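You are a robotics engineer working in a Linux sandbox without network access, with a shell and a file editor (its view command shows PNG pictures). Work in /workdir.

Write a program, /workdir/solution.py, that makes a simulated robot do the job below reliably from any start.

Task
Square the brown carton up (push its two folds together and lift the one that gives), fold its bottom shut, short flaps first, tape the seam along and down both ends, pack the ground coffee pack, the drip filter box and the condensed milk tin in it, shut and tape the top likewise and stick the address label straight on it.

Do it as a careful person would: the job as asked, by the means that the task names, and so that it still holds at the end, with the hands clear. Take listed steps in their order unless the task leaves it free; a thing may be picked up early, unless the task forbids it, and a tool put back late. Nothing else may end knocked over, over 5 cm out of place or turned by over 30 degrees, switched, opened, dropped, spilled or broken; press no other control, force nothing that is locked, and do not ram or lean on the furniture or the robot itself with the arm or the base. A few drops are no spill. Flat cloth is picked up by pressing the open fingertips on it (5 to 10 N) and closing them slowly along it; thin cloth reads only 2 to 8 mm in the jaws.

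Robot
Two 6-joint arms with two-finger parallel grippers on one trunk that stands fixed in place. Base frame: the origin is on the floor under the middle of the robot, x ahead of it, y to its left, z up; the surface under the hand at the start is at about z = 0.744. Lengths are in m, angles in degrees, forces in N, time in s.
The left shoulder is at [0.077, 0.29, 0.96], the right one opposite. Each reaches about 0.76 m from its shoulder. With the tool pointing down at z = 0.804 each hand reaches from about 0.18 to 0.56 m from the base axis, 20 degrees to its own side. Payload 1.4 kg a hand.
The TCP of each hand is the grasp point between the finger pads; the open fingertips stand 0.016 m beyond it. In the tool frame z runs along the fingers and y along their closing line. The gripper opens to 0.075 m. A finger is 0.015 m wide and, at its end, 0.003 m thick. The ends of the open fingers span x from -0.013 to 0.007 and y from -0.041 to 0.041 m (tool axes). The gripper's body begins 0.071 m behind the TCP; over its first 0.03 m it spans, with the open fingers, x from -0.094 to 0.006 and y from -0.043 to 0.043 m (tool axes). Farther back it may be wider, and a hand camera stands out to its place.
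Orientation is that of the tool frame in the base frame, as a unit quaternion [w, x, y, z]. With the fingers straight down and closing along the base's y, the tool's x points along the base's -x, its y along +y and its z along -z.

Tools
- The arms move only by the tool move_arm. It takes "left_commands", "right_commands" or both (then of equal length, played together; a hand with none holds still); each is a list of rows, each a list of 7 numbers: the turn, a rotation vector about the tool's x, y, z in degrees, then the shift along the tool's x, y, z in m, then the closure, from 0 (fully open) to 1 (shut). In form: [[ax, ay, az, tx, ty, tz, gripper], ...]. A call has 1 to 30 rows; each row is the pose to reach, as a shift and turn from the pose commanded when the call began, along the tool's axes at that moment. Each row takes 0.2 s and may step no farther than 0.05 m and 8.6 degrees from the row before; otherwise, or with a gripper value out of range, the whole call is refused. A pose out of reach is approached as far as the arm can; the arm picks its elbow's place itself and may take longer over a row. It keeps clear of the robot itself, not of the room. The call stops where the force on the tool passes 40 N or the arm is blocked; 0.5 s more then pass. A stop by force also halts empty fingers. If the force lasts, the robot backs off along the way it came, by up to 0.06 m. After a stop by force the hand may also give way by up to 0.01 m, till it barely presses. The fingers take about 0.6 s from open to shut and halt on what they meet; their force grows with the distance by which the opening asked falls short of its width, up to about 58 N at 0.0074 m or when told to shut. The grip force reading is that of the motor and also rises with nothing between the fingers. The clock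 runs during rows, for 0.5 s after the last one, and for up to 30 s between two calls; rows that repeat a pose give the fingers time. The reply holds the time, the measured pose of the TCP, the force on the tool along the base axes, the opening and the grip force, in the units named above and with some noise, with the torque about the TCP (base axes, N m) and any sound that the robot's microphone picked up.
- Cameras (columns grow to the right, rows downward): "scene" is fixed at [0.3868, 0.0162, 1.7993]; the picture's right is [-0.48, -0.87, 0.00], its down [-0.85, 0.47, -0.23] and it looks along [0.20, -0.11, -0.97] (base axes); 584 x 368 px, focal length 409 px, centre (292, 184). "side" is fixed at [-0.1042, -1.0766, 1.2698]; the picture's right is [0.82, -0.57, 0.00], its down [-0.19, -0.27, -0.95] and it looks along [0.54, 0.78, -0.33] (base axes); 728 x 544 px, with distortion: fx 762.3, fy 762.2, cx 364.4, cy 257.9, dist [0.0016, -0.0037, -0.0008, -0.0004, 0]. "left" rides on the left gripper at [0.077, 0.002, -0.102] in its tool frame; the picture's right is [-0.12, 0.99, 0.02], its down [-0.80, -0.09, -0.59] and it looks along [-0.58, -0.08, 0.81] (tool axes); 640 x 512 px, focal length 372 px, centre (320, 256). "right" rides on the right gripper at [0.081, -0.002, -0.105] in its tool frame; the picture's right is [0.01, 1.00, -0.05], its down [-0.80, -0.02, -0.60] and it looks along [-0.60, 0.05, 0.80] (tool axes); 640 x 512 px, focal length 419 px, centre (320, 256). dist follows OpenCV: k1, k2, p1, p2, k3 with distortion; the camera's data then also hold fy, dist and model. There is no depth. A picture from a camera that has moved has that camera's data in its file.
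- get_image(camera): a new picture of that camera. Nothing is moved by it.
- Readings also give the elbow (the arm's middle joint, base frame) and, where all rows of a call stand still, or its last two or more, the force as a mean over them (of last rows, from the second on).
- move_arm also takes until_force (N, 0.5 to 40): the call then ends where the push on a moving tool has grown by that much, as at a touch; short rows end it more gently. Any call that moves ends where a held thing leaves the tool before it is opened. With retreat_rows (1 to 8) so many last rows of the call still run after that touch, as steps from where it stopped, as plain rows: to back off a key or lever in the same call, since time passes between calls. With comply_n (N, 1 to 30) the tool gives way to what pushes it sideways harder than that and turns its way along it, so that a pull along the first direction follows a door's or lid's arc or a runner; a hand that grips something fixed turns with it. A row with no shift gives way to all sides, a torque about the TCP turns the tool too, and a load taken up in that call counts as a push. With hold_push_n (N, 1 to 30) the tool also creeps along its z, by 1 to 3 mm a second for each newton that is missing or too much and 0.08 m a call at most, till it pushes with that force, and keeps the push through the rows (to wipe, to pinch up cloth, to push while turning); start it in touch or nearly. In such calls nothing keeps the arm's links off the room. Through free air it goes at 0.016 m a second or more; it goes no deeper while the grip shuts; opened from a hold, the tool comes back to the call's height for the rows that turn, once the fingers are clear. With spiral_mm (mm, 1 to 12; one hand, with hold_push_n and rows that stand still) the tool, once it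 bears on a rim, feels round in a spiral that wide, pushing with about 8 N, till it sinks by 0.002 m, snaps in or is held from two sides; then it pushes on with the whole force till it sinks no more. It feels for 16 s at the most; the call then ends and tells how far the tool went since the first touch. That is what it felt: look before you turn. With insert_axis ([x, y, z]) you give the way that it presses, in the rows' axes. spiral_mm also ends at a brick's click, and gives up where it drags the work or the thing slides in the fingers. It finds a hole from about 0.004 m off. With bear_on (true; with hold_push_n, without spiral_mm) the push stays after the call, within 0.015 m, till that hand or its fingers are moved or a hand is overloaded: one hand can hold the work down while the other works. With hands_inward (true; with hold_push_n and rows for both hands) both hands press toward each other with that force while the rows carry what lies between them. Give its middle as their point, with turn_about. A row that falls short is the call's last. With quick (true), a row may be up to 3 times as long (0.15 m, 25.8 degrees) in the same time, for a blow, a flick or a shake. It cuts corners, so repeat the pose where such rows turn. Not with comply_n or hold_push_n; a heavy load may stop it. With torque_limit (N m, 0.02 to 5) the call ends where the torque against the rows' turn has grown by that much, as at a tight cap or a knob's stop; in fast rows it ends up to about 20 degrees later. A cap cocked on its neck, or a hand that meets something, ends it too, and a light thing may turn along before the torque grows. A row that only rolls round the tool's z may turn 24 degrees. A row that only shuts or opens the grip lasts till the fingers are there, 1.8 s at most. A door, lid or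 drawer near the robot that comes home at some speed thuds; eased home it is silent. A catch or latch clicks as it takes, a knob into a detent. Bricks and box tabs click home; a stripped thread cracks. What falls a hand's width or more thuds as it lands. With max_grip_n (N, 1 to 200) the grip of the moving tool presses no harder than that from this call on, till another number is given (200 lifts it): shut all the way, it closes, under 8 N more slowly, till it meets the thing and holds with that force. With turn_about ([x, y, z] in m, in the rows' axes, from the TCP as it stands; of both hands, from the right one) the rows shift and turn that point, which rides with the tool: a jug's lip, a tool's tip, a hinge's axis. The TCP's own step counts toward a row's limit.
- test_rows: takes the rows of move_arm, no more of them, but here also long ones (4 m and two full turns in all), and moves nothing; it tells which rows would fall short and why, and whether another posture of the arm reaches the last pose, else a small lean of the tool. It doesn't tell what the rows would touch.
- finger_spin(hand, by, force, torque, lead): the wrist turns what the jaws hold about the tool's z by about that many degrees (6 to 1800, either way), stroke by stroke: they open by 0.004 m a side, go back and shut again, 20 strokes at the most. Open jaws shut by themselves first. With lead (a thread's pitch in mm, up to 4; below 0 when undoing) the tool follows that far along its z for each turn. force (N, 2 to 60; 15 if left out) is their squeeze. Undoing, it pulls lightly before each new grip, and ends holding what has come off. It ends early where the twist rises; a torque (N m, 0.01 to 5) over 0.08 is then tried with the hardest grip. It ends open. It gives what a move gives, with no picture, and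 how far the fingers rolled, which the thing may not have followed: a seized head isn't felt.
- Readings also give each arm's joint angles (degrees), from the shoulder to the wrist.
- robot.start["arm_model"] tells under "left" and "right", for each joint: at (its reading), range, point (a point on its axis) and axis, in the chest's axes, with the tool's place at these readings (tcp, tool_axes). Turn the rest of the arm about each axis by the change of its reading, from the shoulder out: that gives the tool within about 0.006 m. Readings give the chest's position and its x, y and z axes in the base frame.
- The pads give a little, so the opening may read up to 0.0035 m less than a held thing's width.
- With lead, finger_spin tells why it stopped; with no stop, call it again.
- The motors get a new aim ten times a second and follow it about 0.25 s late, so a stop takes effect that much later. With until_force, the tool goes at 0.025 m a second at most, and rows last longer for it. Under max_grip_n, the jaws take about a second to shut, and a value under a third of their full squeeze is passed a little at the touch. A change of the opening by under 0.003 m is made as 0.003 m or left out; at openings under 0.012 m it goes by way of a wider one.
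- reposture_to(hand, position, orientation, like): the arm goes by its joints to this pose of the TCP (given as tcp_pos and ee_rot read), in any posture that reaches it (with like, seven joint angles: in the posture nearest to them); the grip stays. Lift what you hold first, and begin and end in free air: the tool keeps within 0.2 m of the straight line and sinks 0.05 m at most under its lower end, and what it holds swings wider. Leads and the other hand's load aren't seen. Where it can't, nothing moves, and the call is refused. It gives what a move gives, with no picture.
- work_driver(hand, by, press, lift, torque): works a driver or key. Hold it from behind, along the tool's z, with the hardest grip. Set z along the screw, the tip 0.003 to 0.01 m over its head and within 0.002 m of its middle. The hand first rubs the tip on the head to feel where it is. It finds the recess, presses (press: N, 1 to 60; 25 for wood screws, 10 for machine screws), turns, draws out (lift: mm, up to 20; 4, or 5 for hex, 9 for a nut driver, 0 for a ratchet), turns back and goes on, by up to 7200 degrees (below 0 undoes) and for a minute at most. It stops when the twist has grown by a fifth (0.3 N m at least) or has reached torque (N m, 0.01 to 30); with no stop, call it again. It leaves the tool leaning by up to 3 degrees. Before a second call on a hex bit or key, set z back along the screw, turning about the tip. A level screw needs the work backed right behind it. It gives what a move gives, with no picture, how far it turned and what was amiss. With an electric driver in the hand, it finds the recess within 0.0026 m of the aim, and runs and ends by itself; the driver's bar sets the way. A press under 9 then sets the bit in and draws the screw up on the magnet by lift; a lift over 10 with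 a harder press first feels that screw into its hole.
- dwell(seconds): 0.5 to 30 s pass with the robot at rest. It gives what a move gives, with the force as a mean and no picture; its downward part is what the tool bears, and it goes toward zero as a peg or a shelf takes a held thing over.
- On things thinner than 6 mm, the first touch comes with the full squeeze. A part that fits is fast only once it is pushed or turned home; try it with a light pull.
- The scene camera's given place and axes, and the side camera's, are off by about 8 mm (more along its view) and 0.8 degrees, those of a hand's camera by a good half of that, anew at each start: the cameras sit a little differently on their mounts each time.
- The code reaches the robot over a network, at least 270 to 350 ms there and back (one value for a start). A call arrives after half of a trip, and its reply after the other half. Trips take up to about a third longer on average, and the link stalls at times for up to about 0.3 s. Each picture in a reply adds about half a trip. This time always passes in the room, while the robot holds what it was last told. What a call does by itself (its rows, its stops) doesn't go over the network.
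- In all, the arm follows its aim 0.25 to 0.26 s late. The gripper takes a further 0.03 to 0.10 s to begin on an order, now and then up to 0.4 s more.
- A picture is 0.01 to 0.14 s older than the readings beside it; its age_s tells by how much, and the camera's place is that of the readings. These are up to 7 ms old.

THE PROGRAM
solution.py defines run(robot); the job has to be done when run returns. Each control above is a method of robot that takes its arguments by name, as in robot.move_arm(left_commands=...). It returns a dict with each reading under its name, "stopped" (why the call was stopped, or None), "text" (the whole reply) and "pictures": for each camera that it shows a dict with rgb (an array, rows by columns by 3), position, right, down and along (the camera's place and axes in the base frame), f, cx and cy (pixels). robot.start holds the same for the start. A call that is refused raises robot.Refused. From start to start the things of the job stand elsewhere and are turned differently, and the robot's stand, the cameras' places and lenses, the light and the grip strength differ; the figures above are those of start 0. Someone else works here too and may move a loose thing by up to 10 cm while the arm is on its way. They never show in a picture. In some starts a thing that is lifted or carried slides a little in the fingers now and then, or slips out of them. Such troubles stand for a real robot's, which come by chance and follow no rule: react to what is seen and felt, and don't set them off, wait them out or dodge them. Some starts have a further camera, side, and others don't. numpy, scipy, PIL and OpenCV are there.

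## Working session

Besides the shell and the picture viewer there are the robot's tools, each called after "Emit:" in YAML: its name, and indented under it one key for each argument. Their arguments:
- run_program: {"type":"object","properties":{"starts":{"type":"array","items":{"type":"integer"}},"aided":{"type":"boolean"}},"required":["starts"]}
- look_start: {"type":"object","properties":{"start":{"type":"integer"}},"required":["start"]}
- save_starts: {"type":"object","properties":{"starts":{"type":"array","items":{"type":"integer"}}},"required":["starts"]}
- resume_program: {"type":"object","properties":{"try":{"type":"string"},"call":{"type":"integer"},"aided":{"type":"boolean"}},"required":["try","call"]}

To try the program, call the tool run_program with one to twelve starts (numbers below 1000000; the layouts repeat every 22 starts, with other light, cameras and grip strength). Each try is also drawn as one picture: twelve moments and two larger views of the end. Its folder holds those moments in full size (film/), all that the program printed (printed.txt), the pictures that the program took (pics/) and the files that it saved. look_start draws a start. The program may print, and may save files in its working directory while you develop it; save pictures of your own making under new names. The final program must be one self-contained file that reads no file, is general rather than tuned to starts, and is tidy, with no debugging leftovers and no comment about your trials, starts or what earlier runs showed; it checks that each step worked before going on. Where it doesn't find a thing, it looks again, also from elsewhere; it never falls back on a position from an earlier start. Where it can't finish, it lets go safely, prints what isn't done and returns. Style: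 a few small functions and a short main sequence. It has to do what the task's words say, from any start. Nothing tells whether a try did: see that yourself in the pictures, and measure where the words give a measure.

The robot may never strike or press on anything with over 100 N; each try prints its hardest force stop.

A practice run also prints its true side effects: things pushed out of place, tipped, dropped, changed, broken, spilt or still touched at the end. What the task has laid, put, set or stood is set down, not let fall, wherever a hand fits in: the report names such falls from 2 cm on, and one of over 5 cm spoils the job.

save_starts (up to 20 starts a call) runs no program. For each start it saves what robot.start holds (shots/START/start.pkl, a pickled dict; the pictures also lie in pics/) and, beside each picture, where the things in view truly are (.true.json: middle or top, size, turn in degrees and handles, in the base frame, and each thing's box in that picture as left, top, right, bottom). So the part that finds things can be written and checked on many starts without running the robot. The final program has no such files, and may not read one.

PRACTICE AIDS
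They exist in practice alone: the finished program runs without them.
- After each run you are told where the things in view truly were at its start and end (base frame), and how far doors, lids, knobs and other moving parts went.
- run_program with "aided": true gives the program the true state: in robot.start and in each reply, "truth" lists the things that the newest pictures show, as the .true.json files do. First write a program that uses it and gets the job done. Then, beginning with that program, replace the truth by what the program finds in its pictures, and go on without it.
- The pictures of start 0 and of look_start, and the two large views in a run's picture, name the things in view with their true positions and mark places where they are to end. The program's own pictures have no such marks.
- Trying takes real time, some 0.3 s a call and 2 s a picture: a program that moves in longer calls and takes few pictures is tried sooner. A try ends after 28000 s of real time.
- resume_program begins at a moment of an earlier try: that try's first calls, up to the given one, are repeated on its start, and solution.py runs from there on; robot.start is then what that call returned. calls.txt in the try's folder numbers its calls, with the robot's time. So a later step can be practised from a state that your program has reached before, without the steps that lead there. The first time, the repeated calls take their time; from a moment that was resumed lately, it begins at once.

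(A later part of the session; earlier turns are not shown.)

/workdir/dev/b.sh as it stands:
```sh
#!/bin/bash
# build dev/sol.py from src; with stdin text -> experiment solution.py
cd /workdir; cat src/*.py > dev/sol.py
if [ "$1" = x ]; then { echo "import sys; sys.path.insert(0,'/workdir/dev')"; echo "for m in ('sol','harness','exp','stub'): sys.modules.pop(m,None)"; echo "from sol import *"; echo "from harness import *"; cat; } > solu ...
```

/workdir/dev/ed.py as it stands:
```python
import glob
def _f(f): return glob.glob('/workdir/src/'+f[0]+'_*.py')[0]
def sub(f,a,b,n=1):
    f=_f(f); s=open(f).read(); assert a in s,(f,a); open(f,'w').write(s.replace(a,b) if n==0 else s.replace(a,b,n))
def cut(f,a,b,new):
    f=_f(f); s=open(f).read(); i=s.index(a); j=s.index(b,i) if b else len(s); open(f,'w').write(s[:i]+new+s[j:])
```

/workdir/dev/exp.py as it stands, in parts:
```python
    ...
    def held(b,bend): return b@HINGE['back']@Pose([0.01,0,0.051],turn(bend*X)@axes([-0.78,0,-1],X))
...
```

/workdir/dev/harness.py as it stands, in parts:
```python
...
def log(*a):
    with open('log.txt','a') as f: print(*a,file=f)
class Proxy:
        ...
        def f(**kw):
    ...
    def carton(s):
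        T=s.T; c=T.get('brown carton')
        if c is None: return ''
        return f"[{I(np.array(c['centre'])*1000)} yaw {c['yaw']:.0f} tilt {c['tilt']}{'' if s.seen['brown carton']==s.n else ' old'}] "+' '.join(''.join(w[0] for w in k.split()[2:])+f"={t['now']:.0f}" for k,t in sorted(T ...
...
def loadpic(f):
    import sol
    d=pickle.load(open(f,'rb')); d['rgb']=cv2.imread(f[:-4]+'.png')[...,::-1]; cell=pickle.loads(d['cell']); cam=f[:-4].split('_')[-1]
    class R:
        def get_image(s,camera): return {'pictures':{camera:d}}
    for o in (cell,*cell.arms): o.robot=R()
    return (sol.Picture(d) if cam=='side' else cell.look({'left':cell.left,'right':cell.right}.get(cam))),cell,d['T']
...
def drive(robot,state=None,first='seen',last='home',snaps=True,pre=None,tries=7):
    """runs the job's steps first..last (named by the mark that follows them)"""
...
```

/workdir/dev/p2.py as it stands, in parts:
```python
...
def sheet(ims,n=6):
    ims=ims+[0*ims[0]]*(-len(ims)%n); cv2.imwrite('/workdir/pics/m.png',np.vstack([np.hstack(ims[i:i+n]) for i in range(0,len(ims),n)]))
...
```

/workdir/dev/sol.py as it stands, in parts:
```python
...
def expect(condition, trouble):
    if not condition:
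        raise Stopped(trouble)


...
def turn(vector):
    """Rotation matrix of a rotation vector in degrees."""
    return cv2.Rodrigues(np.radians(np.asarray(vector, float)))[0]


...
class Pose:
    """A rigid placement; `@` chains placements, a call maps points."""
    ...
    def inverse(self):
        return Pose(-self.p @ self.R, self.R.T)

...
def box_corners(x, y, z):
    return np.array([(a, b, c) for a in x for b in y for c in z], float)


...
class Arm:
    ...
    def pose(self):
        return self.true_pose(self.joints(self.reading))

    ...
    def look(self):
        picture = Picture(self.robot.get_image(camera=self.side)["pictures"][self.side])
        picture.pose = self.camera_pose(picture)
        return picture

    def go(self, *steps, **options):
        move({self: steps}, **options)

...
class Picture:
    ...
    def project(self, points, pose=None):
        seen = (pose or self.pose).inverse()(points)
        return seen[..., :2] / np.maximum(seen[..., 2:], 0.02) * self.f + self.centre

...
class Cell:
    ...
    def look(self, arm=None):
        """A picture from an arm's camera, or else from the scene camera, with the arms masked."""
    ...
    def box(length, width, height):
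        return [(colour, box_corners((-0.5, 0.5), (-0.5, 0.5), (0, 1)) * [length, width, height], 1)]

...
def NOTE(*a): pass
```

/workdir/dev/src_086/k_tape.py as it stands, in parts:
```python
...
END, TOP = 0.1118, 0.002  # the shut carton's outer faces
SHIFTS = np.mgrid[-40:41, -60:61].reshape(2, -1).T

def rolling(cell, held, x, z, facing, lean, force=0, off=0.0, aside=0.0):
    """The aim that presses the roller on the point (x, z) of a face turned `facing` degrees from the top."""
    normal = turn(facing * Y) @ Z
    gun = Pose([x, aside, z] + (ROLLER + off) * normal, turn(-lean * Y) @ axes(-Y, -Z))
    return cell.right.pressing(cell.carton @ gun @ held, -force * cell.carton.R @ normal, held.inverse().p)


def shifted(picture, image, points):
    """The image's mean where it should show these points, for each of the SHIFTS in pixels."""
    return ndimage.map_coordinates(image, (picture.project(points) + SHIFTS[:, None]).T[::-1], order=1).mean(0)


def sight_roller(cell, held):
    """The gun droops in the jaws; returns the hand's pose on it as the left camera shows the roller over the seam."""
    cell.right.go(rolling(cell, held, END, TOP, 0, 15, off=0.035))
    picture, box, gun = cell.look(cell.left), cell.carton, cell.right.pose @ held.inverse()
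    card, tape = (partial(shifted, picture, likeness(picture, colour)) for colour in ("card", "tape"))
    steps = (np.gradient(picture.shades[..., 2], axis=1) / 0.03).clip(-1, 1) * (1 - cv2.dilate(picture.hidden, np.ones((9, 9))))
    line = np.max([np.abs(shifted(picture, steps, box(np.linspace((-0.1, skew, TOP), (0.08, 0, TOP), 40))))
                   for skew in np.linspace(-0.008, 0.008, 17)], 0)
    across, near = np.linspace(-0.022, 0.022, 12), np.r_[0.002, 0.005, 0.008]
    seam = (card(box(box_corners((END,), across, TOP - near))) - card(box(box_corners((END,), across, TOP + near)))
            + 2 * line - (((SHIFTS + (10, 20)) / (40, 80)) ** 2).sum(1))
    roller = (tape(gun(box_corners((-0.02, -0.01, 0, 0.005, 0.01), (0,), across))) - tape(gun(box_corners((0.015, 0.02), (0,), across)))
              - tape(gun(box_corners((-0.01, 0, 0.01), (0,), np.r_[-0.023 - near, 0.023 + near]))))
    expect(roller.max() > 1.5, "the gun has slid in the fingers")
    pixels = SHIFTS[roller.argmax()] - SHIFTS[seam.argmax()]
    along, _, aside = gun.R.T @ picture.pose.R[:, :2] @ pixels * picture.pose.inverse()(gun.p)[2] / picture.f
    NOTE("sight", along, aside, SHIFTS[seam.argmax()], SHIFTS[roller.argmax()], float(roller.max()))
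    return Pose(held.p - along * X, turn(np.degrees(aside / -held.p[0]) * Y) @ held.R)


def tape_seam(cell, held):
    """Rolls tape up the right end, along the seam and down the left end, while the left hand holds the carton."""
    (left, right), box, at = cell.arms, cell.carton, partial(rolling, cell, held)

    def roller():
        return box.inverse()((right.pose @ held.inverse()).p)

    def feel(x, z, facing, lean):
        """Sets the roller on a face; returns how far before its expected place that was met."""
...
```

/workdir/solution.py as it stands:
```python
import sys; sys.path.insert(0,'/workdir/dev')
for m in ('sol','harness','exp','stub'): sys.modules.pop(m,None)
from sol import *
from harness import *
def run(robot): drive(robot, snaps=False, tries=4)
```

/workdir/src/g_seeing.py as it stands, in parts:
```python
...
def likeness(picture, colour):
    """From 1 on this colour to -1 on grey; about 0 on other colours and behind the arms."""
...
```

```bash
cd /workdir/dev; python3 - <<'E'
from ed import *
s=open('/workdir/src/k_tape.py').read()
a=s.index('def sight_roller'); b=s.index('def tape_seam')
s=s[:a]+'''def seam_fit(picture, box):
    """For each of the SHIFTS, how well the picture shows the seam's right end, or that of the tape on it."""
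    warm, _, light = (np.gradient(picture.shades, axis=1) / 0.03).clip(-1, 1).transpose(2, 0, 1) * (1 - cv2.dilate(picture.hidden, np.ones((9, 9))))

    def step(image, skew, y):
        return shifted(picture, image, box(np.linspace((-0.1, y + skew, TOP), (0.08, y, TOP), 40)))

    lines = [(step(light, skew, 0), 2 * (step(warm, skew, 0.024) - step(warm, skew, -0.024))) for skew in np.linspace(-0.008, 0.008, 17)]
    under, over = (shifted(picture, likeness(picture, "card"), box(box_corners((END,), ACROSS, TOP + side * NEAR))) for side in (-1, 1))
    return under - over + 2 * np.abs(lines).max((0, 1)) - (((SHIFTS + (10, 20)) / (40, 80)) ** 2).sum(1)


def sight_roller(cell, held):
    """The gun droops in the jaws; returns the hand's pose on it as the left camera shows the roller over the seam."""
    cell.right.go(rolling(cell, held, END, TOP, 0, 15, off=0.035))
    picture, gun = cell.look(cell.left), cell.right.pose @ held.inverse()
    tape, seam = partial(shifted, picture, likeness(picture, "tape")), seam_fit(picture, cell.carton)
    roller = (tape(gun(box_corners((-0.02, -0.01, 0, 0.005, 0.01), (0,), ACROSS))) - tape(gun(box_corners((0.015, 0.02), (0,), ACROSS)))
              - tape(gun(box_corners((-0.01, 0, 0.01), (0,), np.r_[-0.023 - NEAR, 0.023 + NEAR]))))
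    expect(roller.max() > 1.5, "the gun has slid in the fingers")
    pixels = SHIFTS[roller.argmax()] - SHIFTS[seam.argmax()]
    along, _, aside = gun.R.T @ picture.pose.R[:, :2] @ pixels * picture.pose.inverse()(gun.p)[2] / picture.f
    NOTE("sight", along, aside, SHIFTS[seam.argmax()], SHIFTS[roller.argmax()], float(roller.max()))
    return Pose(held.p - along * X, turn(np.degrees(aside / -held.p[0]) * Y) @ held.R)


'''+s[b:]
s=s.replace('''SHIFTS = np.mgrid''','''ACROSS, NEAR = np.linspace(-0.022, 0.022, 12), np.array([0.002, 0.005, 0.008])  # over the tape's width, and beside an edge
SHIFTS = np.mgrid''')
open('/workdir/src/k_tape.py','w').write(s)
E
cd ..; dev/b.sh; cd dev; cat > t7.py <<'E'
from p2 import *
from harness import loadpic
import re,sol
tiles=[];n=0
for run in [r for a in sys.argv[1:] for r in sorted(glob.glob('/workdir/runs/'+a))]:
    L=open(run+'/log.txt').read()
    for m in re.finditer(r'#(\d+) .*\n  NOTE sight \S+ \S+ \[\s*(\S+)\s+(\S+)\]',L):
        pic,c,T=loadpic(f'{run}/{int(m[1])+1}_p_left.pkl'); f=seam_fit(pic,c.carton); s=SHIFTS[f.argmax()]; old=np.array([int(m[2]),int(m[3])]); n+=1
        again=L[:m.start()].rfind('tape has gaps')>L[:m.start()].rfind('MARK bottom')
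        if np.abs(s-old).max()>1 or again:
            print(run[-12:],m[1],old,s,round(f.max(),2),again)
            im=np.uint8(pic.rgb.clip(0,255))[...,::-1].copy(); e=pic.project(c.carton([END,0,TOP]))
            cv2.circle(im,tuple(np.int32(e+old)),4,(0,0,255),1); cv2.circle(im,tuple(np.int32(e+s)),4,(0,255,0),1); tiles.append(im[100:420,130:450])
print(n); sheet(tiles[:8],4)
E
OMP_NUM_THREADS=1 python3 t7.py '086_*' '085_*' '083_*' '082_*'
```

```text
085_start147 294 [-26 -24] [ 10 -24] 3.38 True
085_start147 367 [  1 -24] [  2 -24] 4.46 True
55
```

View /workdir/pics/m.png

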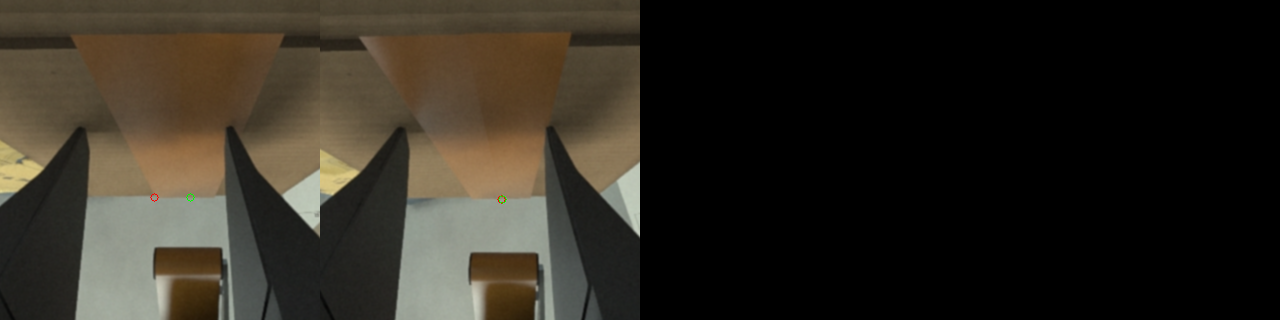

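```bash
cd /workdir; dev/b.sh x <<'E'
def run(robot): drive(robot, snaps=False, tries=4)
E
cd dev; sed -i 's/^sol.match=lambda pics,shape,g,\*a:.*/sol.match=lambda pics,shape,g,*a:(g[0][0],(0.,),W.get("q",1)); sol.Cell.doubt=lambda *a:None/' dry2.py; OMP_NUM_THREADS=1 python3 dry2.py 13 12 11 10 3 1 | cut -c1-420
```

```text
13 (25s) rest 150,-675,-30 m0.66; flat 430,-80,-112 m0.43; grou:l560,175,140; cond:r660,-25,40; [room: rq2-20@let_go:1110]; [bottom: lq2-1@press_shut:1640]; raising -0.66; grou:l360,-25,60; drip:l360,-50,40; cond:r360,-50,40; [tin: rq2-20@set_down:1120]
12 (23s) rest 175,-525,20 m0.72; flat 430,0,-112 m0.33; grou:l660,175,0; drip:l585,250,140; cond:r685,-200,140; [room: lq2-12@pick:1088 rq2-7@let_go:1110]; [bottom: lq2-2@press_shut:1640]; raising -0.03; grou:l410,-25,20; drip:l335,-75,40; [drip: lq2-4@pick:1088]; cond:r360,-50,140; [tin: rq2-7@pick:1100]
11 (21s) rest 450,-600,20 m0.59; flat 490,-120,-96 m0.47; drip:l560,275,0; grou:l435,-25,0; drip:l410,-25,120; cond:l410,-50,40; slide 420,-140,-90
10 (24s) rest 600,-400,60 m0.16; flat 450,-40,-112 m0.54; [room: rq2-14@set_down:1122]; [tube: lq2-8@raise_walls:1424]; [bottom: rq2-14@pick:1088]; grou:l360,-50,20; drip:l335,-50,0; cond:l335,-25,80; [top: rq2-14@fetch_gun:1790]; slide 460,-80,-100; [way: rq3-5@slide:1488 rq2-10@slide:1488]; [home: rq2-14@pick:1088]
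3 (21s) rest 550,-525,30 m0.64; flat 470,-60,-112 m0.54; [tube: lq2-24@square_up:1384]; [bottom: rq3-1@fold_short_flaps:1569 lq2-5@press_shut:1640]; grou:l385,-50,40; [coffee: lq3-17@let_go:1111]; cond:l335,25,0; slide 420,-120,-100
1 (21s) rest 550,-550,30 m0.75; flat 430,-100,-104 m0.46; grou:l435,225,80; cond:l535,275,0; [bottom: rq3-1@fold_short_flaps:1569 lq2-8@press_shut:1640]; grou:l435,25,-60; drip:l435,-25,40; cond:l410,-25,0
```

Emit:
run_program:
  starts: [145,167,101,123,13,35,57,100,143,142,89,3]
  aided: true

```text
start 145: the program ran to its end; ended at 591 s after 325 calls; force stops 2, the hardest at 47 N; side effects: none; picture: runs/087_start145/film.png
truly, at the start (base frame, m): brown carton middle [0.291, -0.195, 0.737], turned -116.0 degrees; ground coffee pack middle [0.36, -0.034, 0.755], turned -65.0 degrees; brown carton inside top [0.251, -0.175, 0.814], turned -116.0 degrees; drip filter box middle [0.635, 0.054, 0.769], turned 20.0 degrees; condensed milk tin middle [0.455, 0.061, 0.765], turned 61.0 degrees; address label middle [0.618, -0.157, 0.811], turned -129.0 degrees; brown carton back wall middle [0.225, -0.329, 0.747], turned to 178.0 degrees (shut 90.0, open 0.0); brown carton back top flap middle [0.304, -0.369, 0.747], turned to 0.0 degrees (shut 90.0, open 0.0); brown carton front top flap middle [0.371, -0.234, 0.737], turned to 0.0 degrees (shut 90.0, open 0.0); brown carton left wall middle [0.307, -0.163, 0.744], turned to 2.0 degrees (shut 90.0, open 0.0); brown carton left top flap middle [0.383, -0.201, 0.744], turned to 0.0 degrees (shut 90.0, open 0.0); brown carton right wall middle [0.209, -0.361, 0.74], turned to 2.0 degrees (shut 90.0, open 0.0); brown carton right top flap middle [0.285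, -0.398, 0.74], turned to -0.0 degrees (shut 90.0, open 0.0); brown carton left bottom flap middle [0.231, -0.126, 0.744], turned to 0.0 degrees (shut 90.0, open 0.0); brown carton back bottom flap middle [0.145, -0.29, 0.747], turned to 0.0 degrees (shut 90.0, open 0.0); brown carton front bottom flap middle [0.212, -0.155, 0.737], turned to 0.0 degrees (shut 90.0, open 0.0)
truly, at the end (base frame, m): brown carton middle [0.46, 0.032, 0.737], turned -113.0 degrees; ground coffee pack middle [0.526, 0.201, 0.755], turned -23.0 degrees; brown carton inside top [0.419, 0.049, 0.814], turned -113.0 degrees; drip filter box middle [0.651, 0.153, 0.769], turned 115.0 degrees; condensed milk tin middle [0.588, 0.126, 0.764], turned -24.0 degrees; address label middle [0.618, -0.157, 0.811], turned -129.0 degrees; brown carton back bottom flap middle [0.325, -0.057, 0.808], turned to 0.0 degrees (shut 90.0, open 0.0); brown carton right bottom flap middle [0.311, -0.098, 0.771], turned to -0.0 degrees (shut 90.0, open 0.0); brown carton back wall middle [0.407, -0.092, 0.808], turned to 153.7 degrees (shut 90.0, open 0.0); brown carton right wall middle [0.389, -0.132, 0.771], turned to 26.3 degrees (shut 90.0, open 0.0); brown carton left bottom flap middle [0.399, 0.105, 0.774], turned to 0.0 degrees (shut 90.0, open 0.0); brown carton back top flap middle [0.488, -0.127, 0.808], turned to 0.0 degrees (shut 90.0, open 0.0); brown carton front bottom flap middle [0.378, 0.067, 0.737], turned to 0.1 degrees (shut 90.0, open 0.0); brown carton right top flap middle [0.467, -0.165, 0.771], turned to 0.0 degrees (shut 90.0, open 0.0); brown carton left wall middle [0.477, 0.072, 0.774], turned to 26.3 degrees (shut 90.0, open 0.0)
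truly, parts that move: brown carton back wall turns from 90 (shut) to 0 (open) degrees: 178 at the start, 92.3 to 178 on the way, 153.7 at the end; brown carton back top flap turns from 90 (shut) to 0 (open) degrees: 0 at the start, 0 to 0 on the way, 0 at the end; brown carton front top flap turns from 90 (shut) to 0 (open) degrees: 0 at the start, 0 to 0.3 on the way, 0.2 at the end; brown carton left wall turns from 90 (shut) to 0 (open) degrees: 2 at the start, 2 to 87.7 on the way, 26.3 at the end; brown carton left top flap turns from 90 (shut) to 0 (open) degrees: 0 at the start, 0 to 1.2 on the way, 1.2 at the end; brown carton right wall turns from 90 (shut) to 0 (open) degrees: 2 at the start, 2 to 87.7 on the way, 26.3 at the end; brown carton right top flap turns from 90 (shut) to 0 (open) degrees: -0 at the start, -0 to -0 on the way, 0 at the end; brown carton left bottom flap turns from 90 (shut) to 0 (open) degrees: 0 at the start, 0 to 0 on the way, 0 at the end
FAILED the carton does not look as it should

start 167: the program ran to its end; ended at 945 s after 497 calls; force stops 7, the hardest at 52 N; side effects: none; picture: runs/087_start167/film.png
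truly, at the start (base frame, m): brown carton middle [0.291, -0.195, 0.737], turned -116.0 degrees; ground coffee pack middle [0.36, -0.034, 0.755], turned -65.0 degrees; brown carton inside top [0.251, -0.175, 0.814], turned -116.0 degrees; drip filter box middle [0.635, 0.054, 0.769], turned 20.0 degrees; condensed milk tin middle [0.455, 0.061, 0.765], turned 61.0 degrees; address label middle [0.618, -0.157, 0.811], turned -129.0 degrees; brown carton back wall middle [0.225, -0.329, 0.747], turned to 178.0 degrees (shut 90.0, open 0.0); brown carton back top flap middle [0.304, -0.369, 0.747], turned to 0.0 degrees (shut 90.0, open 0.0); brown carton front top flap middle [0.371, -0.234, 0.737], turned to 0.0 degrees (shut 90.0, open 0.0); brown carton left wall middle [0.307, -0.163, 0.744], turned to 2.0 degrees (shut 90.0, open 0.0); brown carton left top flap middle [0.383, -0.201, 0.744], turned to 0.0 degrees (shut 90.0, open 0.0); brown carton right wall middle [0.209, -0.361, 0.74], turned to 2.0 degrees (shut 90.0, open 0.0); brown carton right top flap middle [0.285, -0.398, 0.74], turned to -0.0 degrees (shut 90.0, open 0.0); brown carton back bottom flap middle [0.145, -0.29, 0.747], turned to 0.0 degrees (shut 90.0, open 0.0); brown carton front bottom flap middle [0.212, -0.155, 0.737], turned to 0.0 degrees (shut 90.0, open 0.0); brown carton left bottom flap middle [0.231, -0.126, 0.744], turned to 0.0 degrees (shut 90.0, open 0.0)
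truly, at the end (base frame, m): brown carton middle [0.458, -0.22, 0.788], turned -62.0 degrees; ground coffee pack middle [0.532, 0.208, 0.755], turned -41.0 degrees; brown carton inside top [0.391, -0.256, 0.743], turned -62.0 degrees; drip filter box middle [0.639, 0.14, 0.769], turned 40.0 degrees; condensed milk tin middle [0.486, 0.176, 0.765], turned 76.0 degrees; address label middle [0.618, -0.157, 0.811], turned -129.0 degrees; brown carton back top flap middle [0.323, -0.291, 0.877], turned to 1.2 degrees (shut 90.0, open 0.0); brown carton right top flap middle [0.443, -0.355, 0.873], turned to 0.0 degrees (shut 90.0, open 0.0); brown carton left top flap middle [0.338, -0.157, 0.873], turned to -0.0 degrees (shut 90.0, open 0.0); brown carton back wall middle [0.322, -0.291, 0.788], turned to 89.8 degrees (shut 90.0, open 0.0); brown carton front top flap middle [0.458, -0.22, 0.877], turned to 0.6 degrees (shut 90.0, open 0.0); brown carton right wall middle [0.443, -0.355, 0.788], turned to 90.2 degrees (shut 90.0, open 0.0); brown carton left wall middle [0.338, -0.157, 0.788], turned to 90.2 degrees (shut 90.0, open 0.0); brown carton back bottom flap middle [0.356, -0.274, 0.738], turned to 90.2 degrees (shut 90.0, open 0.0); brown carton right bottom flap middle [0.425, -0.321, 0.741], turned to 89.9 degrees (shut 90.0, open 0.0); brown carton left bottom flap middle [0.356, -0.191, 0.741], turned to 89.9 degrees (shut 90.0, open 0.0)
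truly, parts that move: brown carton back wall turns from 90 (shut) to 0 (open) degrees: 178 at the start, 45 to 178 on the way, 89.8 at the end; brown carton back top flap turns from 90 (shut) to 0 (open) degrees: 0 at the start, -5.1 to 3.1 on the way, 1.2 at the end; brown carton front top flap turns from 90 (shut) to 0 (open) degrees: 0 at the start, -12.2 to 4.2 on the way, 0.6 at the end; brown carton left wall turns from 90 (shut) to 0 (open) degrees: 2 at the start, 2 to 135 on the way, 90.2 at the end; brown carton left top flap turns from 90 (shut) to 0 (open) degrees: 0 at the start, 0 to 0 on the way, -0 at the end; brown carton right wall turns from 90 (shut) to 0 (open) degrees: 2 at the start, 2 to 135 on the way, 90.2 at the end; brown carton right top flap turns from 90 (shut) to 0 (open) degrees: -0 at the start, -0 to -0 on the way, 0 at the end; brown carton back bottom flap turns from 90 (shut) to 0 (open) degrees: 0 at the start, -10.4 to 90.3 on the way, 90.2 at the end
FAILED stopped in row 6 (left hand): the force on the tool passed its limit at 52 N (the readings are from after the stop); the commanded pose is now the measured one

start 101: the program ran to its end; ended at 1110 s after 605 calls; force stops 0; side effects: none; picture: runs/087_start101/film.png
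truly, at the start (base frame, m): brown carton middle [0.291, -0.195, 0.737], turned -116.0 degrees; ground coffee pack middle [0.36, -0.034, 0.755], turned -65.0 degrees; brown carton inside top [0.251, -0.175, 0.814], turned -116.0 degrees; drip filter box middle [0.635, 0.054, 0.769], turned 20.0 degrees; condensed milk tin middle [0.455, 0.061, 0.765], turned 61.0 degrees; address label middle [0.618, -0.157, 0.811], turned -129.0 degrees; brown carton left wall middle [0.307, -0.163, 0.744], turned to 2.0 degrees (shut 90.0, open 0.0); brown carton front top flap middle [0.371, -0.234, 0.737], turned to 0.0 degrees (shut 90.0, open 0.0); brown carton left top flap middle [0.383, -0.201, 0.744], turned to 0.0 degrees (shut 90.0, open 0.0); brown carton back wall middle [0.225, -0.329, 0.747], turned to 178.0 degrees (shut 90.0, open 0.0); brown carton back top flap middle [0.304, -0.369, 0.747], turned to 0.0 degrees (shut 90.0, open 0.0); brown carton left bottom flap middle [0.231, -0.126, 0.744], turned to 0.0 degrees (shut 90.0, open 0.0); brown carton front bottom flap middle [0.212, -0.155, 0.737], turned to 0.0 degrees (shut 90.0, open 0.0); brown carton back bottom flap middle [0.145, -0.29, 0.747], turned to 0.0 degrees (shut 90.0, open 0.0); leaflet middle [0.518, -0.542, 0.868], turned -130.0 degrees; label feeder middle [0.638, -0.173, 0.773], turned -129.0 degrees
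truly, at the end (base frame, m): brown carton middle [0.46, -0.221, 0.788], turned -62.0 degrees; ground coffee pack middle [0.43, -0.238, 0.763], turned 118.0 degrees; brown carton inside top [0.393, -0.257, 0.743], turned -62.0 degrees; drip filter box middle [0.329, -0.216, 0.776], turned -61.0 degrees; condensed milk tin middle [0.694, -0.283, 0.765], turned 58.0 degrees; address label middle [0.618, -0.157, 0.811], turned -129.0 degrees; brown carton back top flap middle [0.324, -0.292, 0.877], turned to -0.1 degrees (shut 90.0, open 0.0); brown carton right top flap middle [0.445, -0.355, 0.873], turned to 0.1 degrees (shut 90.0, open 0.0); brown carton back wall middle [0.324, -0.292, 0.788], turned to 89.3 degrees (shut 90.0, open 0.0); brown carton left top flap middle [0.34, -0.159, 0.873], turned to 1.1 degrees (shut 90.0, open 0.0); brown carton front top flap middle [0.46, -0.221, 0.877], turned to 0.6 degrees (shut 90.0, open 0.0); brown carton right wall middle [0.445, -0.355, 0.788], turned to 90.7 degrees (shut 90.0, open 0.0); brown carton back bottom flap middle [0.358, -0.274, 0.738], turned to 90.2 degrees (shut 90.0, open 0.0); brown carton left wall middle [0.339, -0.158, 0.788], turned to 90.7 degrees (shut 90.0, open 0.0); brown carton right bottom flap middle [0.427, -0.321, 0.741], turned to 89.9 degrees (shut 90.0, open 0.0); leaflet middle [0.518, -0.542, 0.868], turned -130.0 degrees
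truly, parts that move: brown carton left wall turns from 90 (shut) to 0 (open) degrees: 2 at the start, 2 to 135 on the way, 90.7 at the end; brown carton front top flap turns from 90 (shut) to 0 (open) degrees: 0 at the start, -11.4 to 3.6 on the way, 0.6 at the end; brown carton left top flap turns from 90 (shut) to 0 (open) degrees: 0 at the start, 0 to 1.2 on the way, 1.1 at the end; brown carton back wall turns from 90 (shut) to 0 (open) degrees: 178 at the start, 45 to 178 on the way, 89.3 at the end; brown carton back top flap turns from 90 (shut) to 0 (open) degrees: 0 at the start, -6.4 to 2.8 on the way, -0.1 at the end; brown carton left bottom flap turns from 90 (shut) to 0 (open) degrees: 0 at the start, 0 to 90 on the way, 89.9 at the end; brown carton front bottom flap turns from 90 (shut) to 0 (open) degrees: 0 at the start, -0.7 to 90.3 on the way, 90.2 at the end; brown carton back bottom flap turns from 90 (shut) to 0 (open) degrees: 0 at the start, -11.4 to 90.3 on the way, 90.2 at the end
FAILED the condensed milk tin was not found

start 123: the program ran to its end; ended at 840 s after 437 calls; force stops 0; side effects: none; picture: runs/087_start123/film.png
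truly, at the start (base frame, m): brown carton middle [0.291, -0.195, 0.737], turned -116.0 degrees; ground coffee pack middle [0.36, -0.034, 0.755], turned -65.0 degrees; brown carton inside top [0.251, -0.175, 0.814], turned -116.0 degrees; drip filter box middle [0.635, 0.054, 0.769], turned 20.0 degrees; condensed milk tin middle [0.455, 0.061, 0.765], turned 61.0 degrees; address label middle [0.618, -0.157, 0.811], turned -129.0 degrees; brown carton back top flap middle [0.304, -0.369, 0.747], turned to 0.0 degrees (shut 90.0, open 0.0); brown carton front top flap middle [0.371, -0.234, 0.737], turned to 0.0 degrees (shut 90.0, open 0.0); brown carton left top flap middle [0.383, -0.201, 0.744], turned to 0.0 degrees (shut 90.0, open 0.0); brown carton back wall middle [0.225, -0.329, 0.747], turned to 178.0 degrees (shut 90.0, open 0.0); brown carton right top flap middle [0.285, -0.398, 0.74], turned to -0.0 degrees (shut 90.0, open 0.0); brown carton left wall middle [0.307, -0.163, 0.744], turned to 2.0 degrees (shut 90.0, open 0.0); brown carton left bottom flap middle [0.231, -0.126, 0.744], turned to 0.0 degrees (shut 90.0, open 0.0); brown carton right wall middle [0.209, -0.361, 0.74], turned to 2.0 degrees (shut 90.0, open 0.0); brown carton front bottom flap middle [0.212, -0.155, 0.737], turned to 0.0 degrees (shut 90.0, open 0.0); brown carton back bottom flap middle [0.145, -0.29, 0.747], turned to 0.0 degrees (shut 90.0, open 0.0)
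truly, at the end (base frame, m): brown carton middle [0.464, -0.214, 0.788], turned -62.0 degrees; ground coffee pack middle [0.436, -0.233, 0.763], turned 118.0 degrees; brown carton inside top [0.396, -0.25, 0.744], turned -62.0 degrees; drip filter box middle [0.651, 0.062, 0.769], turned 4.0 degrees; condensed milk tin middle [0.643, 0.137, 0.765], turned 134.0 degrees; address label middle [0.618, -0.157, 0.811], turned -129.0 degrees; brown carton left top flap middle [0.344, -0.153, 0.873], turned to 1.5 degrees (shut 90.0, open 0.0); brown carton back top flap middle [0.33, -0.287, 0.877], turned to 0.8 degrees (shut 90.0, open 0.0); brown carton front top flap middle [0.463, -0.214, 0.877], turned to 0.9 degrees (shut 90.0, open 0.0); brown carton left wall middle [0.343, -0.152, 0.788], turned to 89.5 degrees (shut 90.0, open 0.0); brown carton back wall middle [0.329, -0.288, 0.788], turned to 90.5 degrees (shut 90.0, open 0.0); brown carton right top flap middle [0.45, -0.349, 0.873], turned to -0.2 degrees (shut 90.0, open 0.0); brown carton left bottom flap middle [0.361, -0.186, 0.741], turned to 89.8 degrees (shut 90.0, open 0.0); brown carton back bottom flap middle [0.362, -0.27, 0.738], turned to 89.9 degrees (shut 90.0, open 0.0); brown carton right wall middle [0.449, -0.349, 0.788], turned to 89.5 degrees (shut 90.0, open 0.0); brown carton front bottom flap middle [0.43, -0.232, 0.738], turned to 90.1 degrees (shut 90.0, open 0.0)
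truly, parts that move: brown carton back top flap turns from 90 (shut) to 0 (open) degrees: 0 at the start, -5 to 2 on the way, 0.8 at the end; brown carton front top flap turns from 90 (shut) to 0 (open) degrees: 0 at the start, -11.9 to 3.8 on the way, 0.9 at the end; brown carton left top flap turns from 90 (shut) to 0 (open) degrees: 0 at the start, 0 to 1.5 on the way, 1.5 at the end; brown carton back wall turns from 90 (shut) to 0 (open) degrees: 178 at the start, 45 to 178 on the way, 90.5 at the end; brown carton right top flap turns from 90 (shut) to 0 (open) degrees: -0 at the start, -0.2 to -0 on the way, -0.2 at the end; brown carton left wall turns from 90 (shut) to 0 (open) degrees: 2 at the start, 2 to 135 on the way, 89.5 at the end; brown carton left bottom flap turns from 90 (shut) to 0 (open) degrees: 0 at the start, -0.1 to 90.2 on the way, 89.8 at the end; brown carton right wall turns from 90 (shut) to 0 (open) degrees: 2 at the start, 2 to 135 on the way, 89.5 at the end
FAILED the drip filter box cannot be brought within reach

start 13: the program ran to its end; ended at 1480 s after 705 calls; force stops 0; side effects: none; picture: runs/087_start13/film.png
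truly, at the start (base frame, m): brown carton middle [0.291, -0.195, 0.737], turned -116.0 degrees; ground coffee pack middle [0.36, -0.034, 0.755], turned -65.0 degrees; brown carton inside top [0.251, -0.175, 0.814], turned -116.0 degrees; drip filter box middle [0.635, 0.054, 0.769], turned 20.0 degrees; condensed milk tin middle [0.455, 0.061, 0.765], turned 61.0 degrees; address label middle [0.618, -0.157, 0.811], turned -129.0 degrees; brown carton left bottom flap middle [0.231, -0.126, 0.744], turned to 0.0 degrees (shut 90.0, open 0.0); brown carton left wall middle [0.307, -0.163, 0.744], turned to 2.0 degrees (shut 90.0, open 0.0); brown carton front bottom flap middle [0.212, -0.155, 0.737], turned to 0.0 degrees (shut 90.0, open 0.0); brown carton left top flap middle [0.383, -0.201, 0.744], turned to 0.0 degrees (shut 90.0, open 0.0); brown carton front top flap middle [0.371, -0.234, 0.737], turned to 0.0 degrees (shut 90.0, open 0.0); brown carton back wall middle [0.225, -0.329, 0.747], turned to 178.0 degrees (shut 90.0, open 0.0); brown carton back bottom flap middle [0.145, -0.29, 0.747], turned to 0.0 degrees (shut 90.0, open 0.0); brown carton back top flap middle [0.304, -0.369, 0.747], turned to 0.0 degrees (shut 90.0, open 0.0); brown carton right wall middle [0.209, -0.361, 0.74], turned to 2.0 degrees (shut 90.0, open 0.0); brown carton right bottom flap middle [0.133, -0.323, 0.74], turned to -0.0 degrees (shut 90.0, open 0.0)
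truly, at the end (base frame, m): brown carton middle [0.465, -0.214, 0.788], turned -54.0 degrees; ground coffee pack middle [0.445, -0.24, 0.762], turned 123.0 degrees; brown carton inside top [0.403, -0.259, 0.744], turned -54.0 degrees; drip filter box middle [0.341, -0.226, 0.776], turned -56.0 degrees; condensed milk tin middle [0.382, -0.292, 0.77], turned 122.0 degrees; address label middle [0.426, -0.234, 0.841], turned -142.0 degrees; red tape gun middle [0.141, -0.581, 0.765], turned -59.0 degrees; brown carton back top flap middle [0.373, -0.283, 0.839], turned to 90.2 degrees (shut 90.0, open 0.0); brown carton back wall middle [0.342, -0.305, 0.788], turned to 90.4 degrees (shut 90.0, open 0.0); brown carton left top flap middle [0.36, -0.2, 0.835], turned to 89.9 degrees (shut 90.0, open 0.0); brown carton right top flap middle [0.447, -0.319, 0.835], turned to 89.9 degrees (shut 90.0, open 0.0); brown carton front top flap middle [0.434, -0.236, 0.839], turned to 90.2 degrees (shut 90.0, open 0.0); brown carton left wall middle [0.337, -0.169, 0.788], turned to 89.6 degrees (shut 90.0, open 0.0); brown carton back bottom flap middle [0.373, -0.283, 0.737], turned to 90.0 degrees (shut 90.0, open 0.0)
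truly, parts that move: brown carton left bottom flap turns from 90 (shut) to 0 (open) degrees: 0 at the start, 0 to 90 on the way, 89.7 at the end; brown carton left wall turns from 90 (shut) to 0 (open) degrees: 2 at the start, 2 to 135 on the way, 89.6 at the end; brown carton front bottom flap turns from 90 (shut) to 0 (open) degrees: 0 at the start, -0.7 to 90.3 on the way, 90 at the end; brown carton left top flap turns from 90 (shut) to 0 (open) degrees: 0 at the start, 0 to 90 on the way, 89.9 at the end; brown carton front top flap turns from 90 (shut) to 0 (open) degrees: 0 at the start, -10.9 to 90.3 on the way, 90.2 at the end; brown carton back wall turns from 90 (shut) to 0 (open) degrees: 178 at the start, 45 to 178 on the way, 90.4 at the end; brown carton back bottom flap turns from 90 (shut) to 0 (open) degrees: 0 at the start, -11 to 90.3 on the way, 90 at the end; brown carton back top flap turns from 90 (shut) to 0 (open) degrees: 0 at the start, -6.3 to 90.3 on the way, 90.2 at the end

start 35: the program ran to its end; ended at 525 s after 312 calls; force stops 0; side effects: none; picture: runs/087_start35/film.png
truly, at the start (base frame, m): brown carton middle [0.291, -0.195, 0.737], turned -116.0 degrees; ground coffee pack middle [0.36, -0.034, 0.755], turned -65.0 degrees; brown carton inside top [0.251, -0.175, 0.814], turned -116.0 degrees; drip filter box middle [0.635, 0.054, 0.769], turned 20.0 degrees; condensed milk tin middle [0.455, 0.061, 0.765], turned 61.0 degrees; address label middle [0.618, -0.157, 0.811], turned -129.0 degrees; brown carton left bottom flap middle [0.231, -0.126, 0.744], turned to 0.0 degrees (shut 90.0, open 0.0); brown carton back wall middle [0.225, -0.329, 0.747], turned to 178.0 degrees (shut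 90.0, open 0.0); brown carton back top flap middle [0.304, -0.369, 0.747], turned to 0.0 degrees (shut 90.0, open 0.0); brown carton left wall middle [0.307, -0.163, 0.744], turned to 2.0 degrees (shut 90.0, open 0.0); brown carton front top flap middle [0.371, -0.234, 0.737], turned to 0.0 degrees (shut 90.0, open 0.0); brown carton front bottom flap middle [0.212, -0.155, 0.737], turned to 0.0 degrees (shut 90.0, open 0.0); brown carton left top flap middle [0.383, -0.201, 0.744], turned to 0.0 degrees (shut 90.0, open 0.0); brown carton back bottom flap middle [0.145, -0.29, 0.747], turned to 0.0 degrees (shut 90.0, open 0.0); leaflet middle [0.518, -0.542, 0.868], turned -130.0 degrees; red tape gun middle [0.137, -0.576, 0.765], turned -58.0 degrees
truly, at the end (base frame, m): brown carton middle [0.468, 0.027, 0.737], turned -110.0 degrees; ground coffee pack middle [0.534, 0.214, 0.755], turned -33.0 degrees; brown carton inside top [0.426, 0.042, 0.814], turned -110.0 degrees; drip filter box middle [0.639, 0.141, 0.769], turned 100.0 degrees; condensed milk tin middle [0.465, 0.172, 0.764], turned -99.0 degrees; address label middle [0.618, -0.157, 0.811], turned -129.0 degrees; brown carton back bottom flap middle [0.343, -0.061, 0.825], turned to 0.0 degrees (shut 90.0, open 0.0); brown carton right bottom flap middle [0.33, -0.108, 0.78], turned to -0.0 degrees (shut 90.0, open 0.0); brown carton back wall middle [0.426, -0.091, 0.825], turned to 146.1 degrees (shut 90.0, open 0.0); brown carton left bottom flap middle [0.404, 0.101, 0.783], turned to 0.2 degrees (shut 90.0, open 0.0); brown carton front bottom flap middle [0.384, 0.056, 0.737], turned to 0.0 degrees (shut 90.0, open 0.0); brown carton back top flap middle [0.51, -0.12, 0.825], turned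 to 0.4 degrees (shut 90.0, open 0.0); brown carton right top flap middle [0.49, -0.165, 0.78], turned to -0.0 degrees (shut 90.0, open 0.0); brown carton left wall middle [0.484, 0.073, 0.783], turned to 33.9 degrees (shut 90.0, open 0.0)
truly, parts that move: brown carton left bottom flap turns from 90 (shut) to 0 (open) degrees: 0 at the start, 0 to 0.2 on the way, 0.2 at the end; brown carton back wall turns from 90 (shut) to 0 (open) degrees: 178 at the start, 92.5 to 178 on the way, 146.1 at the end; brown carton back top flap turns from 90 (shut) to 0 (open) degrees: 0 at the start, 0 to 0.4 on the way, 0.4 at the end; brown carton left wall turns from 90 (shut) to 0 (open) degrees: 2 at the start, 2 to 87.5 on the way, 33.9 at the end; brown carton front top flap turns from 90 (shut) to 0 (open) degrees: 0 at the start, 0 to 0 on the way, 0 at the end; brown carton front bottom flap turns from 90 (shut) to 0 (open) degrees: 0 at the start, 0 to 0.1 on the way, 0 at the end; brown carton left top flap turns from 90 (shut) to 0 (open) degrees: 0 at the start, 0 to 0 on the way, 0 at the end; brown carton back bottom flap turns from 90 (shut) to 0 (open) degrees: 0 at the start, 0 to 0 on the way, 0 at the end
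FAILED the carton does not look as it should

start 57: the program ran to its end; ended at 1002 s after 490 calls; force stops 0; side effects: none; picture: runs/087_start57/film.png
truly, at the start (base frame, m): brown carton middle [0.291, -0.195, 0.737], turned -116.0 degrees; ground coffee pack middle [0.36, -0.034, 0.755], turned -65.0 degrees; brown carton inside top [0.251, -0.175, 0.814], turned -116.0 degrees; drip filter box middle [0.635, 0.054, 0.769], turned 20.0 degrees; condensed milk tin middle [0.455, 0.061, 0.765], turned 61.0 degrees; address label middle [0.618, -0.157, 0.811], turned -129.0 degrees; brown carton left bottom flap middle [0.231, -0.126, 0.744], turned to 0.0 degrees (shut 90.0, open 0.0); brown carton left wall middle [0.307, -0.163, 0.744], turned to 2.0 degrees (shut 90.0, open 0.0); brown carton front bottom flap middle [0.212, -0.155, 0.737], turned to 0.0 degrees (shut 90.0, open 0.0); brown carton front top flap middle [0.371, -0.234, 0.737], turned to 0.0 degrees (shut 90.0, open 0.0); brown carton left top flap middle [0.383, -0.201, 0.744], turned to 0.0 degrees (shut 90.0, open 0.0); brown carton back wall middle [0.225, -0.329, 0.747], turned to 178.0 degrees (shut 90.0, open 0.0); brown carton back top flap middle [0.304, -0.369, 0.747], turned to 0.0 degrees (shut 90.0, open 0.0); brown carton back bottom flap middle [0.145, -0.29, 0.747], turned to 0.0 degrees (shut 90.0, open 0.0); leaflet middle [0.518, -0.542, 0.868], turned -130.0 degrees; label feeder middle [0.638, -0.173, 0.773], turned -129.0 degrees
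truly, at the end (base frame, m): brown carton middle [0.464, -0.214, 0.788], turned -60.0 degrees; ground coffee pack middle [0.44, -0.235, 0.763], turned 120.0 degrees; brown carton inside top [0.397, -0.252, 0.743], turned -60.0 degrees; drip filter box middle [0.328, -0.219, 0.776], turned -60.0 degrees; condensed milk tin middle [0.648, -0.042, 0.765], turned 38.0 degrees; address label middle [0.618, -0.157, 0.811], turned -129.0 degrees; brown carton back top flap middle [0.33, -0.29, 0.877], turned to -0.0 degrees (shut 90.0, open 0.0); brown carton left top flap middle [0.341, -0.155, 0.873], turned to -0.0 degrees (shut 90.0, open 0.0); brown carton front top flap middle [0.463, -0.214, 0.877], turned to 0.7 degrees (shut 90.0, open 0.0); brown carton back wall middle [0.33, -0.29, 0.788], turned to 89.9 degrees (shut 90.0, open 0.0); brown carton left wall middle [0.341, -0.155, 0.788], turned to 90.1 degrees (shut 90.0, open 0.0); brown carton right top flap middle [0.452, -0.349, 0.873], turned to 0.5 degrees (shut 90.0, open 0.0); brown carton left bottom flap middle [0.36, -0.188, 0.741], turned to 89.9 degrees (shut 90.0, open 0.0); brown carton back bottom flap middle [0.363, -0.271, 0.738], turned to 90.2 degrees (shut 90.0, open 0.0); brown carton right wall middle [0.452, -0.349, 0.788], turned to 90.1 degrees (shut 90.0, open 0.0); brown carton front bottom flap middle [0.43, -0.233, 0.738], turned to 90.2 degrees (shut 90.0, open 0.0)
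truly, parts that move: brown carton left bottom flap turns from 90 (shut) to 0 (open) degrees: 0 at the start, 0 to 95.5 on the way, 89.9 at the end; brown carton left wall turns from 90 (shut) to 0 (open) degrees: 2 at the start, 2 to 135 on the way, 90.1 at the end; brown carton front bottom flap turns from 90 (shut) to 0 (open) degrees: 0 at the start, -1.2 to 90.3 on the way, 90.2 at the end; brown carton front top flap turns from 90 (shut) to 0 (open) degrees: 0 at the start, -11 to 5.5 on the way, 0.7 at the end; brown carton left top flap turns from 90 (shut) to 0 (open) degrees: 0 at the start, 0 to 0.2 on the way, -0 at the end; brown carton back wall turns from 90 (shut) to 0 (open) degrees: 178 at the start, 45 to 178 on the way, 89.9 at the end; brown carton back top flap turns from 90 (shut) to 0 (open) degrees: 0 at the start, -3.8 to 4.4 on the way, -0 at the end; brown carton back bottom flap turns from 90 (shut) to 0 (open) degrees: 0 at the start, -10.5 to 90.3 on the way, 90.2 at the end
FAILED the condensed milk tin cannot be brought within reach

start 100: the program ran to its end; ended at 468 s after 239 calls; force stops 0; side effects: none; picture: runs/087_start100/film.png
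truly, at the start (base frame, m): ground coffee pack middle [0.596, 0.089, 0.759], turned 24.0 degrees; brown carton inside top [0.437, -0.129, 0.816], turned -129.0 degrees; drip filter box middle [0.512, 0.005, 0.77], turned -18.0 degrees; condensed milk tin middle [0.431, 0.05, 0.768], turned -125.0 degrees; address label middle [0.653, -0.032, 0.812], turned -117.0 degrees; brown carton back bottom flap middle [0.308, -0.218, 0.748], turned to 0.0 degrees (shut 90.0, open 0.0); brown carton right bottom flap middle [0.289, -0.247, 0.741], turned to -0.0 degrees (shut 90.0, open 0.0); brown carton back wall middle [0.377, -0.274, 0.748], turned to 178.0 degrees (shut 90.0, open 0.0); brown carton right wall middle [0.354, -0.301, 0.741], turned to 2.0 degrees (shut 90.0, open 0.0); brown carton front bottom flap middle [0.403, -0.101, 0.739], turned to 0.0 degrees (shut 90.0, open 0.0); brown carton back top flap middle [0.446, -0.33, 0.748], turned to 0.0 degrees (shut 90.0, open 0.0); brown carton right top flap middle [0.42, -0.355, 0.741], turned to -0.0 degrees (shut 90.0, open 0.0); brown carton left bottom flap middle [0.428, -0.077, 0.745], turned to 0.0 degrees (shut 90.0, open 0.0); brown carton left wall middle [0.494, -0.13, 0.745], turned to 2.0 degrees (shut 90.0, open 0.0); brown carton front top flap middle [0.54, -0.214, 0.739], turned to 0.0 degrees (shut 90.0, open 0.0); red tape gun middle [0.214, -0.468, 0.766], turned 16.0 degrees
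truly, at the end (base frame, m): ground coffee pack middle [0.661, 0.168, 0.759], turned -1.0 degrees; brown carton inside top [0.414, -0.028, 0.816], turned -137.0 degrees; drip filter box middle [0.587, 0.246, 0.77], turned -41.0 degrees; condensed milk tin middle [0.677, -0.18, 0.768], turned -143.0 degrees; address label middle [0.653, -0.032, 0.812], turned -117.0 degrees; brown carton back wall middle [0.335, -0.162, 0.748], turned to 178.0 degrees (shut 90.0, open 0.0); brown carton back top flap middle [0.395, -0.227, 0.748], turned to 0.0 degrees (shut 90.0, open 0.0); brown carton right wall middle [0.309, -0.186, 0.741], turned to 2.0 degrees (shut 90.0, open 0.0); brown carton left bottom flap middle [0.413, 0.026, 0.745], turned to 0.3 degrees (shut 90.0, open 0.0); brown carton right top flap middle [0.367, -0.248, 0.741], turned to 0.0 degrees (shut 90.0, open 0.0); brown carton left wall middle [0.471, -0.036, 0.745], turned to 2.0 degrees (shut 90.0, open 0.0); brown carton back bottom flap middle [0.274, -0.097, 0.748], turned to 0.0 degrees (shut 90.0, open 0.0); brown carton front bottom flap middle [0.384, 0.005, 0.739], turned to 0.0 degrees (shut 90.0, open 0.0); brown carton right bottom flap middle [0.251, -0.124, 0.741], turned to 0.0 degrees (shut 90.0, open 0.0); brown carton front top flap middle [0.505, -0.125, 0.739], turned to -0.0 degrees (shut 90.0, open 0.0); brown carton left top flap middle [0.528, -0.099, 0.745], turned to 0.4 degrees (shut 90.0, open 0.0)
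truly, parts that move: brown carton back bottom flap turns from 90 (shut) to 0 (open) degrees: 0 at the start, 0 to 0 on the way, 0 at the end; brown carton right bottom flap turns from 90 (shut) to 0 (open) degrees: -0 at the start, -0 to -0 on the way, 0 at the end; brown carton back wall turns from 90 (shut) to 0 (open) degrees: 178 at the start, 178 to 178 on the way, 178 at the end; brown carton right wall turns from 90 (shut) to 0 (open) degrees: 2 at the start, 2 to 2 on the way, 2 at the end; brown carton front bottom flap turns from 90 (shut) to 0 (open) degrees: 0 at the start, 0 to 0 on the way, 0 at the end; brown carton back top flap turns from 90 (shut) to 0 (open) degrees: 0 at the start, 0 to 0 on the way, 0 at the end; brown carton right top flap turns from 90 (shut) to 0 (open) degrees: -0 at the start, -0 to -0 on the way, 0 at the end; brown carton left bottom flap turns from 90 (shut) to 0 (open) degrees: 0 at the start, 0 to 0.3 on the way, 0.3 at the end
FAILED it did not work

start 143: the program ran to its end; ended at 1356 s after 638 calls; force stops 0; side effects: none; picture: runs/087_start143/film.png
truly, at the start (base frame, m): brown carton middle [0.456, -0.176, 0.734], turned -5.0 degrees; ground coffee pack middle [0.495, 0.18, 0.755], turned 177.0 degrees; brown carton inside top [0.452, -0.221, 0.811], turned -5.0 degrees; drip filter box middle [0.476, 0.062, 0.769], turned -18.0 degrees; condensed milk tin middle [0.458, 0.314, 0.76], turned -136.0 degrees; address label middle [0.68, 0.145, 0.808], turned -82.0 degrees; brown carton left wall middle [0.421, -0.173, 0.741], turned to 2.0 degrees (shut 90.0, open 0.0); brown carton left bottom flap middle [0.414, -0.258, 0.741], turned to 0.0 degrees (shut 90.0, open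 0.0); brown carton left top flap middle [0.428, -0.089, 0.741], turned to 0.0 degrees (shut 90.0, open 0.0); brown carton front bottom flap middle [0.449, -0.265, 0.734], turned to 0.0 degrees (shut 90.0, open 0.0); brown carton front top flap middle [0.464, -0.088, 0.734], turned to 0.0 degrees (shut 90.0, open 0.0); brown carton back wall middle [0.606, -0.189, 0.743], turned to 178.0 degrees (shut 90.0, open 0.0); brown carton back bottom flap middle [0.598, -0.278, 0.743], turned to 0.0 degrees (shut 90.0, open 0.0); brown carton back top flap middle [0.613, -0.1, 0.743], turned to 0.0 degrees (shut 90.0, open 0.0); brown carton right bottom flap middle [0.633, -0.277, 0.737], turned to -0.0 degrees (shut 90.0, open 0.0); red tape gun middle [0.515, -0.49, 0.761], turned -43.0 degrees
truly, at the end (base frame, m): brown carton middle [0.513, -0.151, 0.785], turned -97.0 degrees; ground coffee pack middle [0.477, -0.149, 0.762], turned 83.0 degrees; brown carton inside top [0.436, -0.142, 0.74], turned -97.0 degrees; drip filter box middle [0.407, -0.078, 0.776], turned 84.0 degrees; condensed milk tin middle [0.398, -0.15, 0.766], turned 129.0 degrees; address label middle [0.468, -0.141, 0.837], turned 173.0 degrees; brown carton right top flap middle [0.427, -0.216, 0.832], turned to 89.9 degrees (shut 90.0, open 0.0); brown carton left top flap middle [0.445, -0.069, 0.832], turned to 89.9 degrees (shut 90.0, open 0.0); brown carton right wall middle [0.423, -0.254, 0.785], turned to 89.6 degrees (shut 90.0, open 0.0); brown carton back top flap middle [0.398, -0.138, 0.835], turned to 90.2 degrees (shut 90.0, open 0.0); brown carton left wall middle [0.449, -0.031, 0.785], turned to 89.6 degrees (shut 90.0, open 0.0); brown carton back wall middle [0.36, -0.134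, 0.785], turned to 90.4 degrees (shut 90.0, open 0.0)
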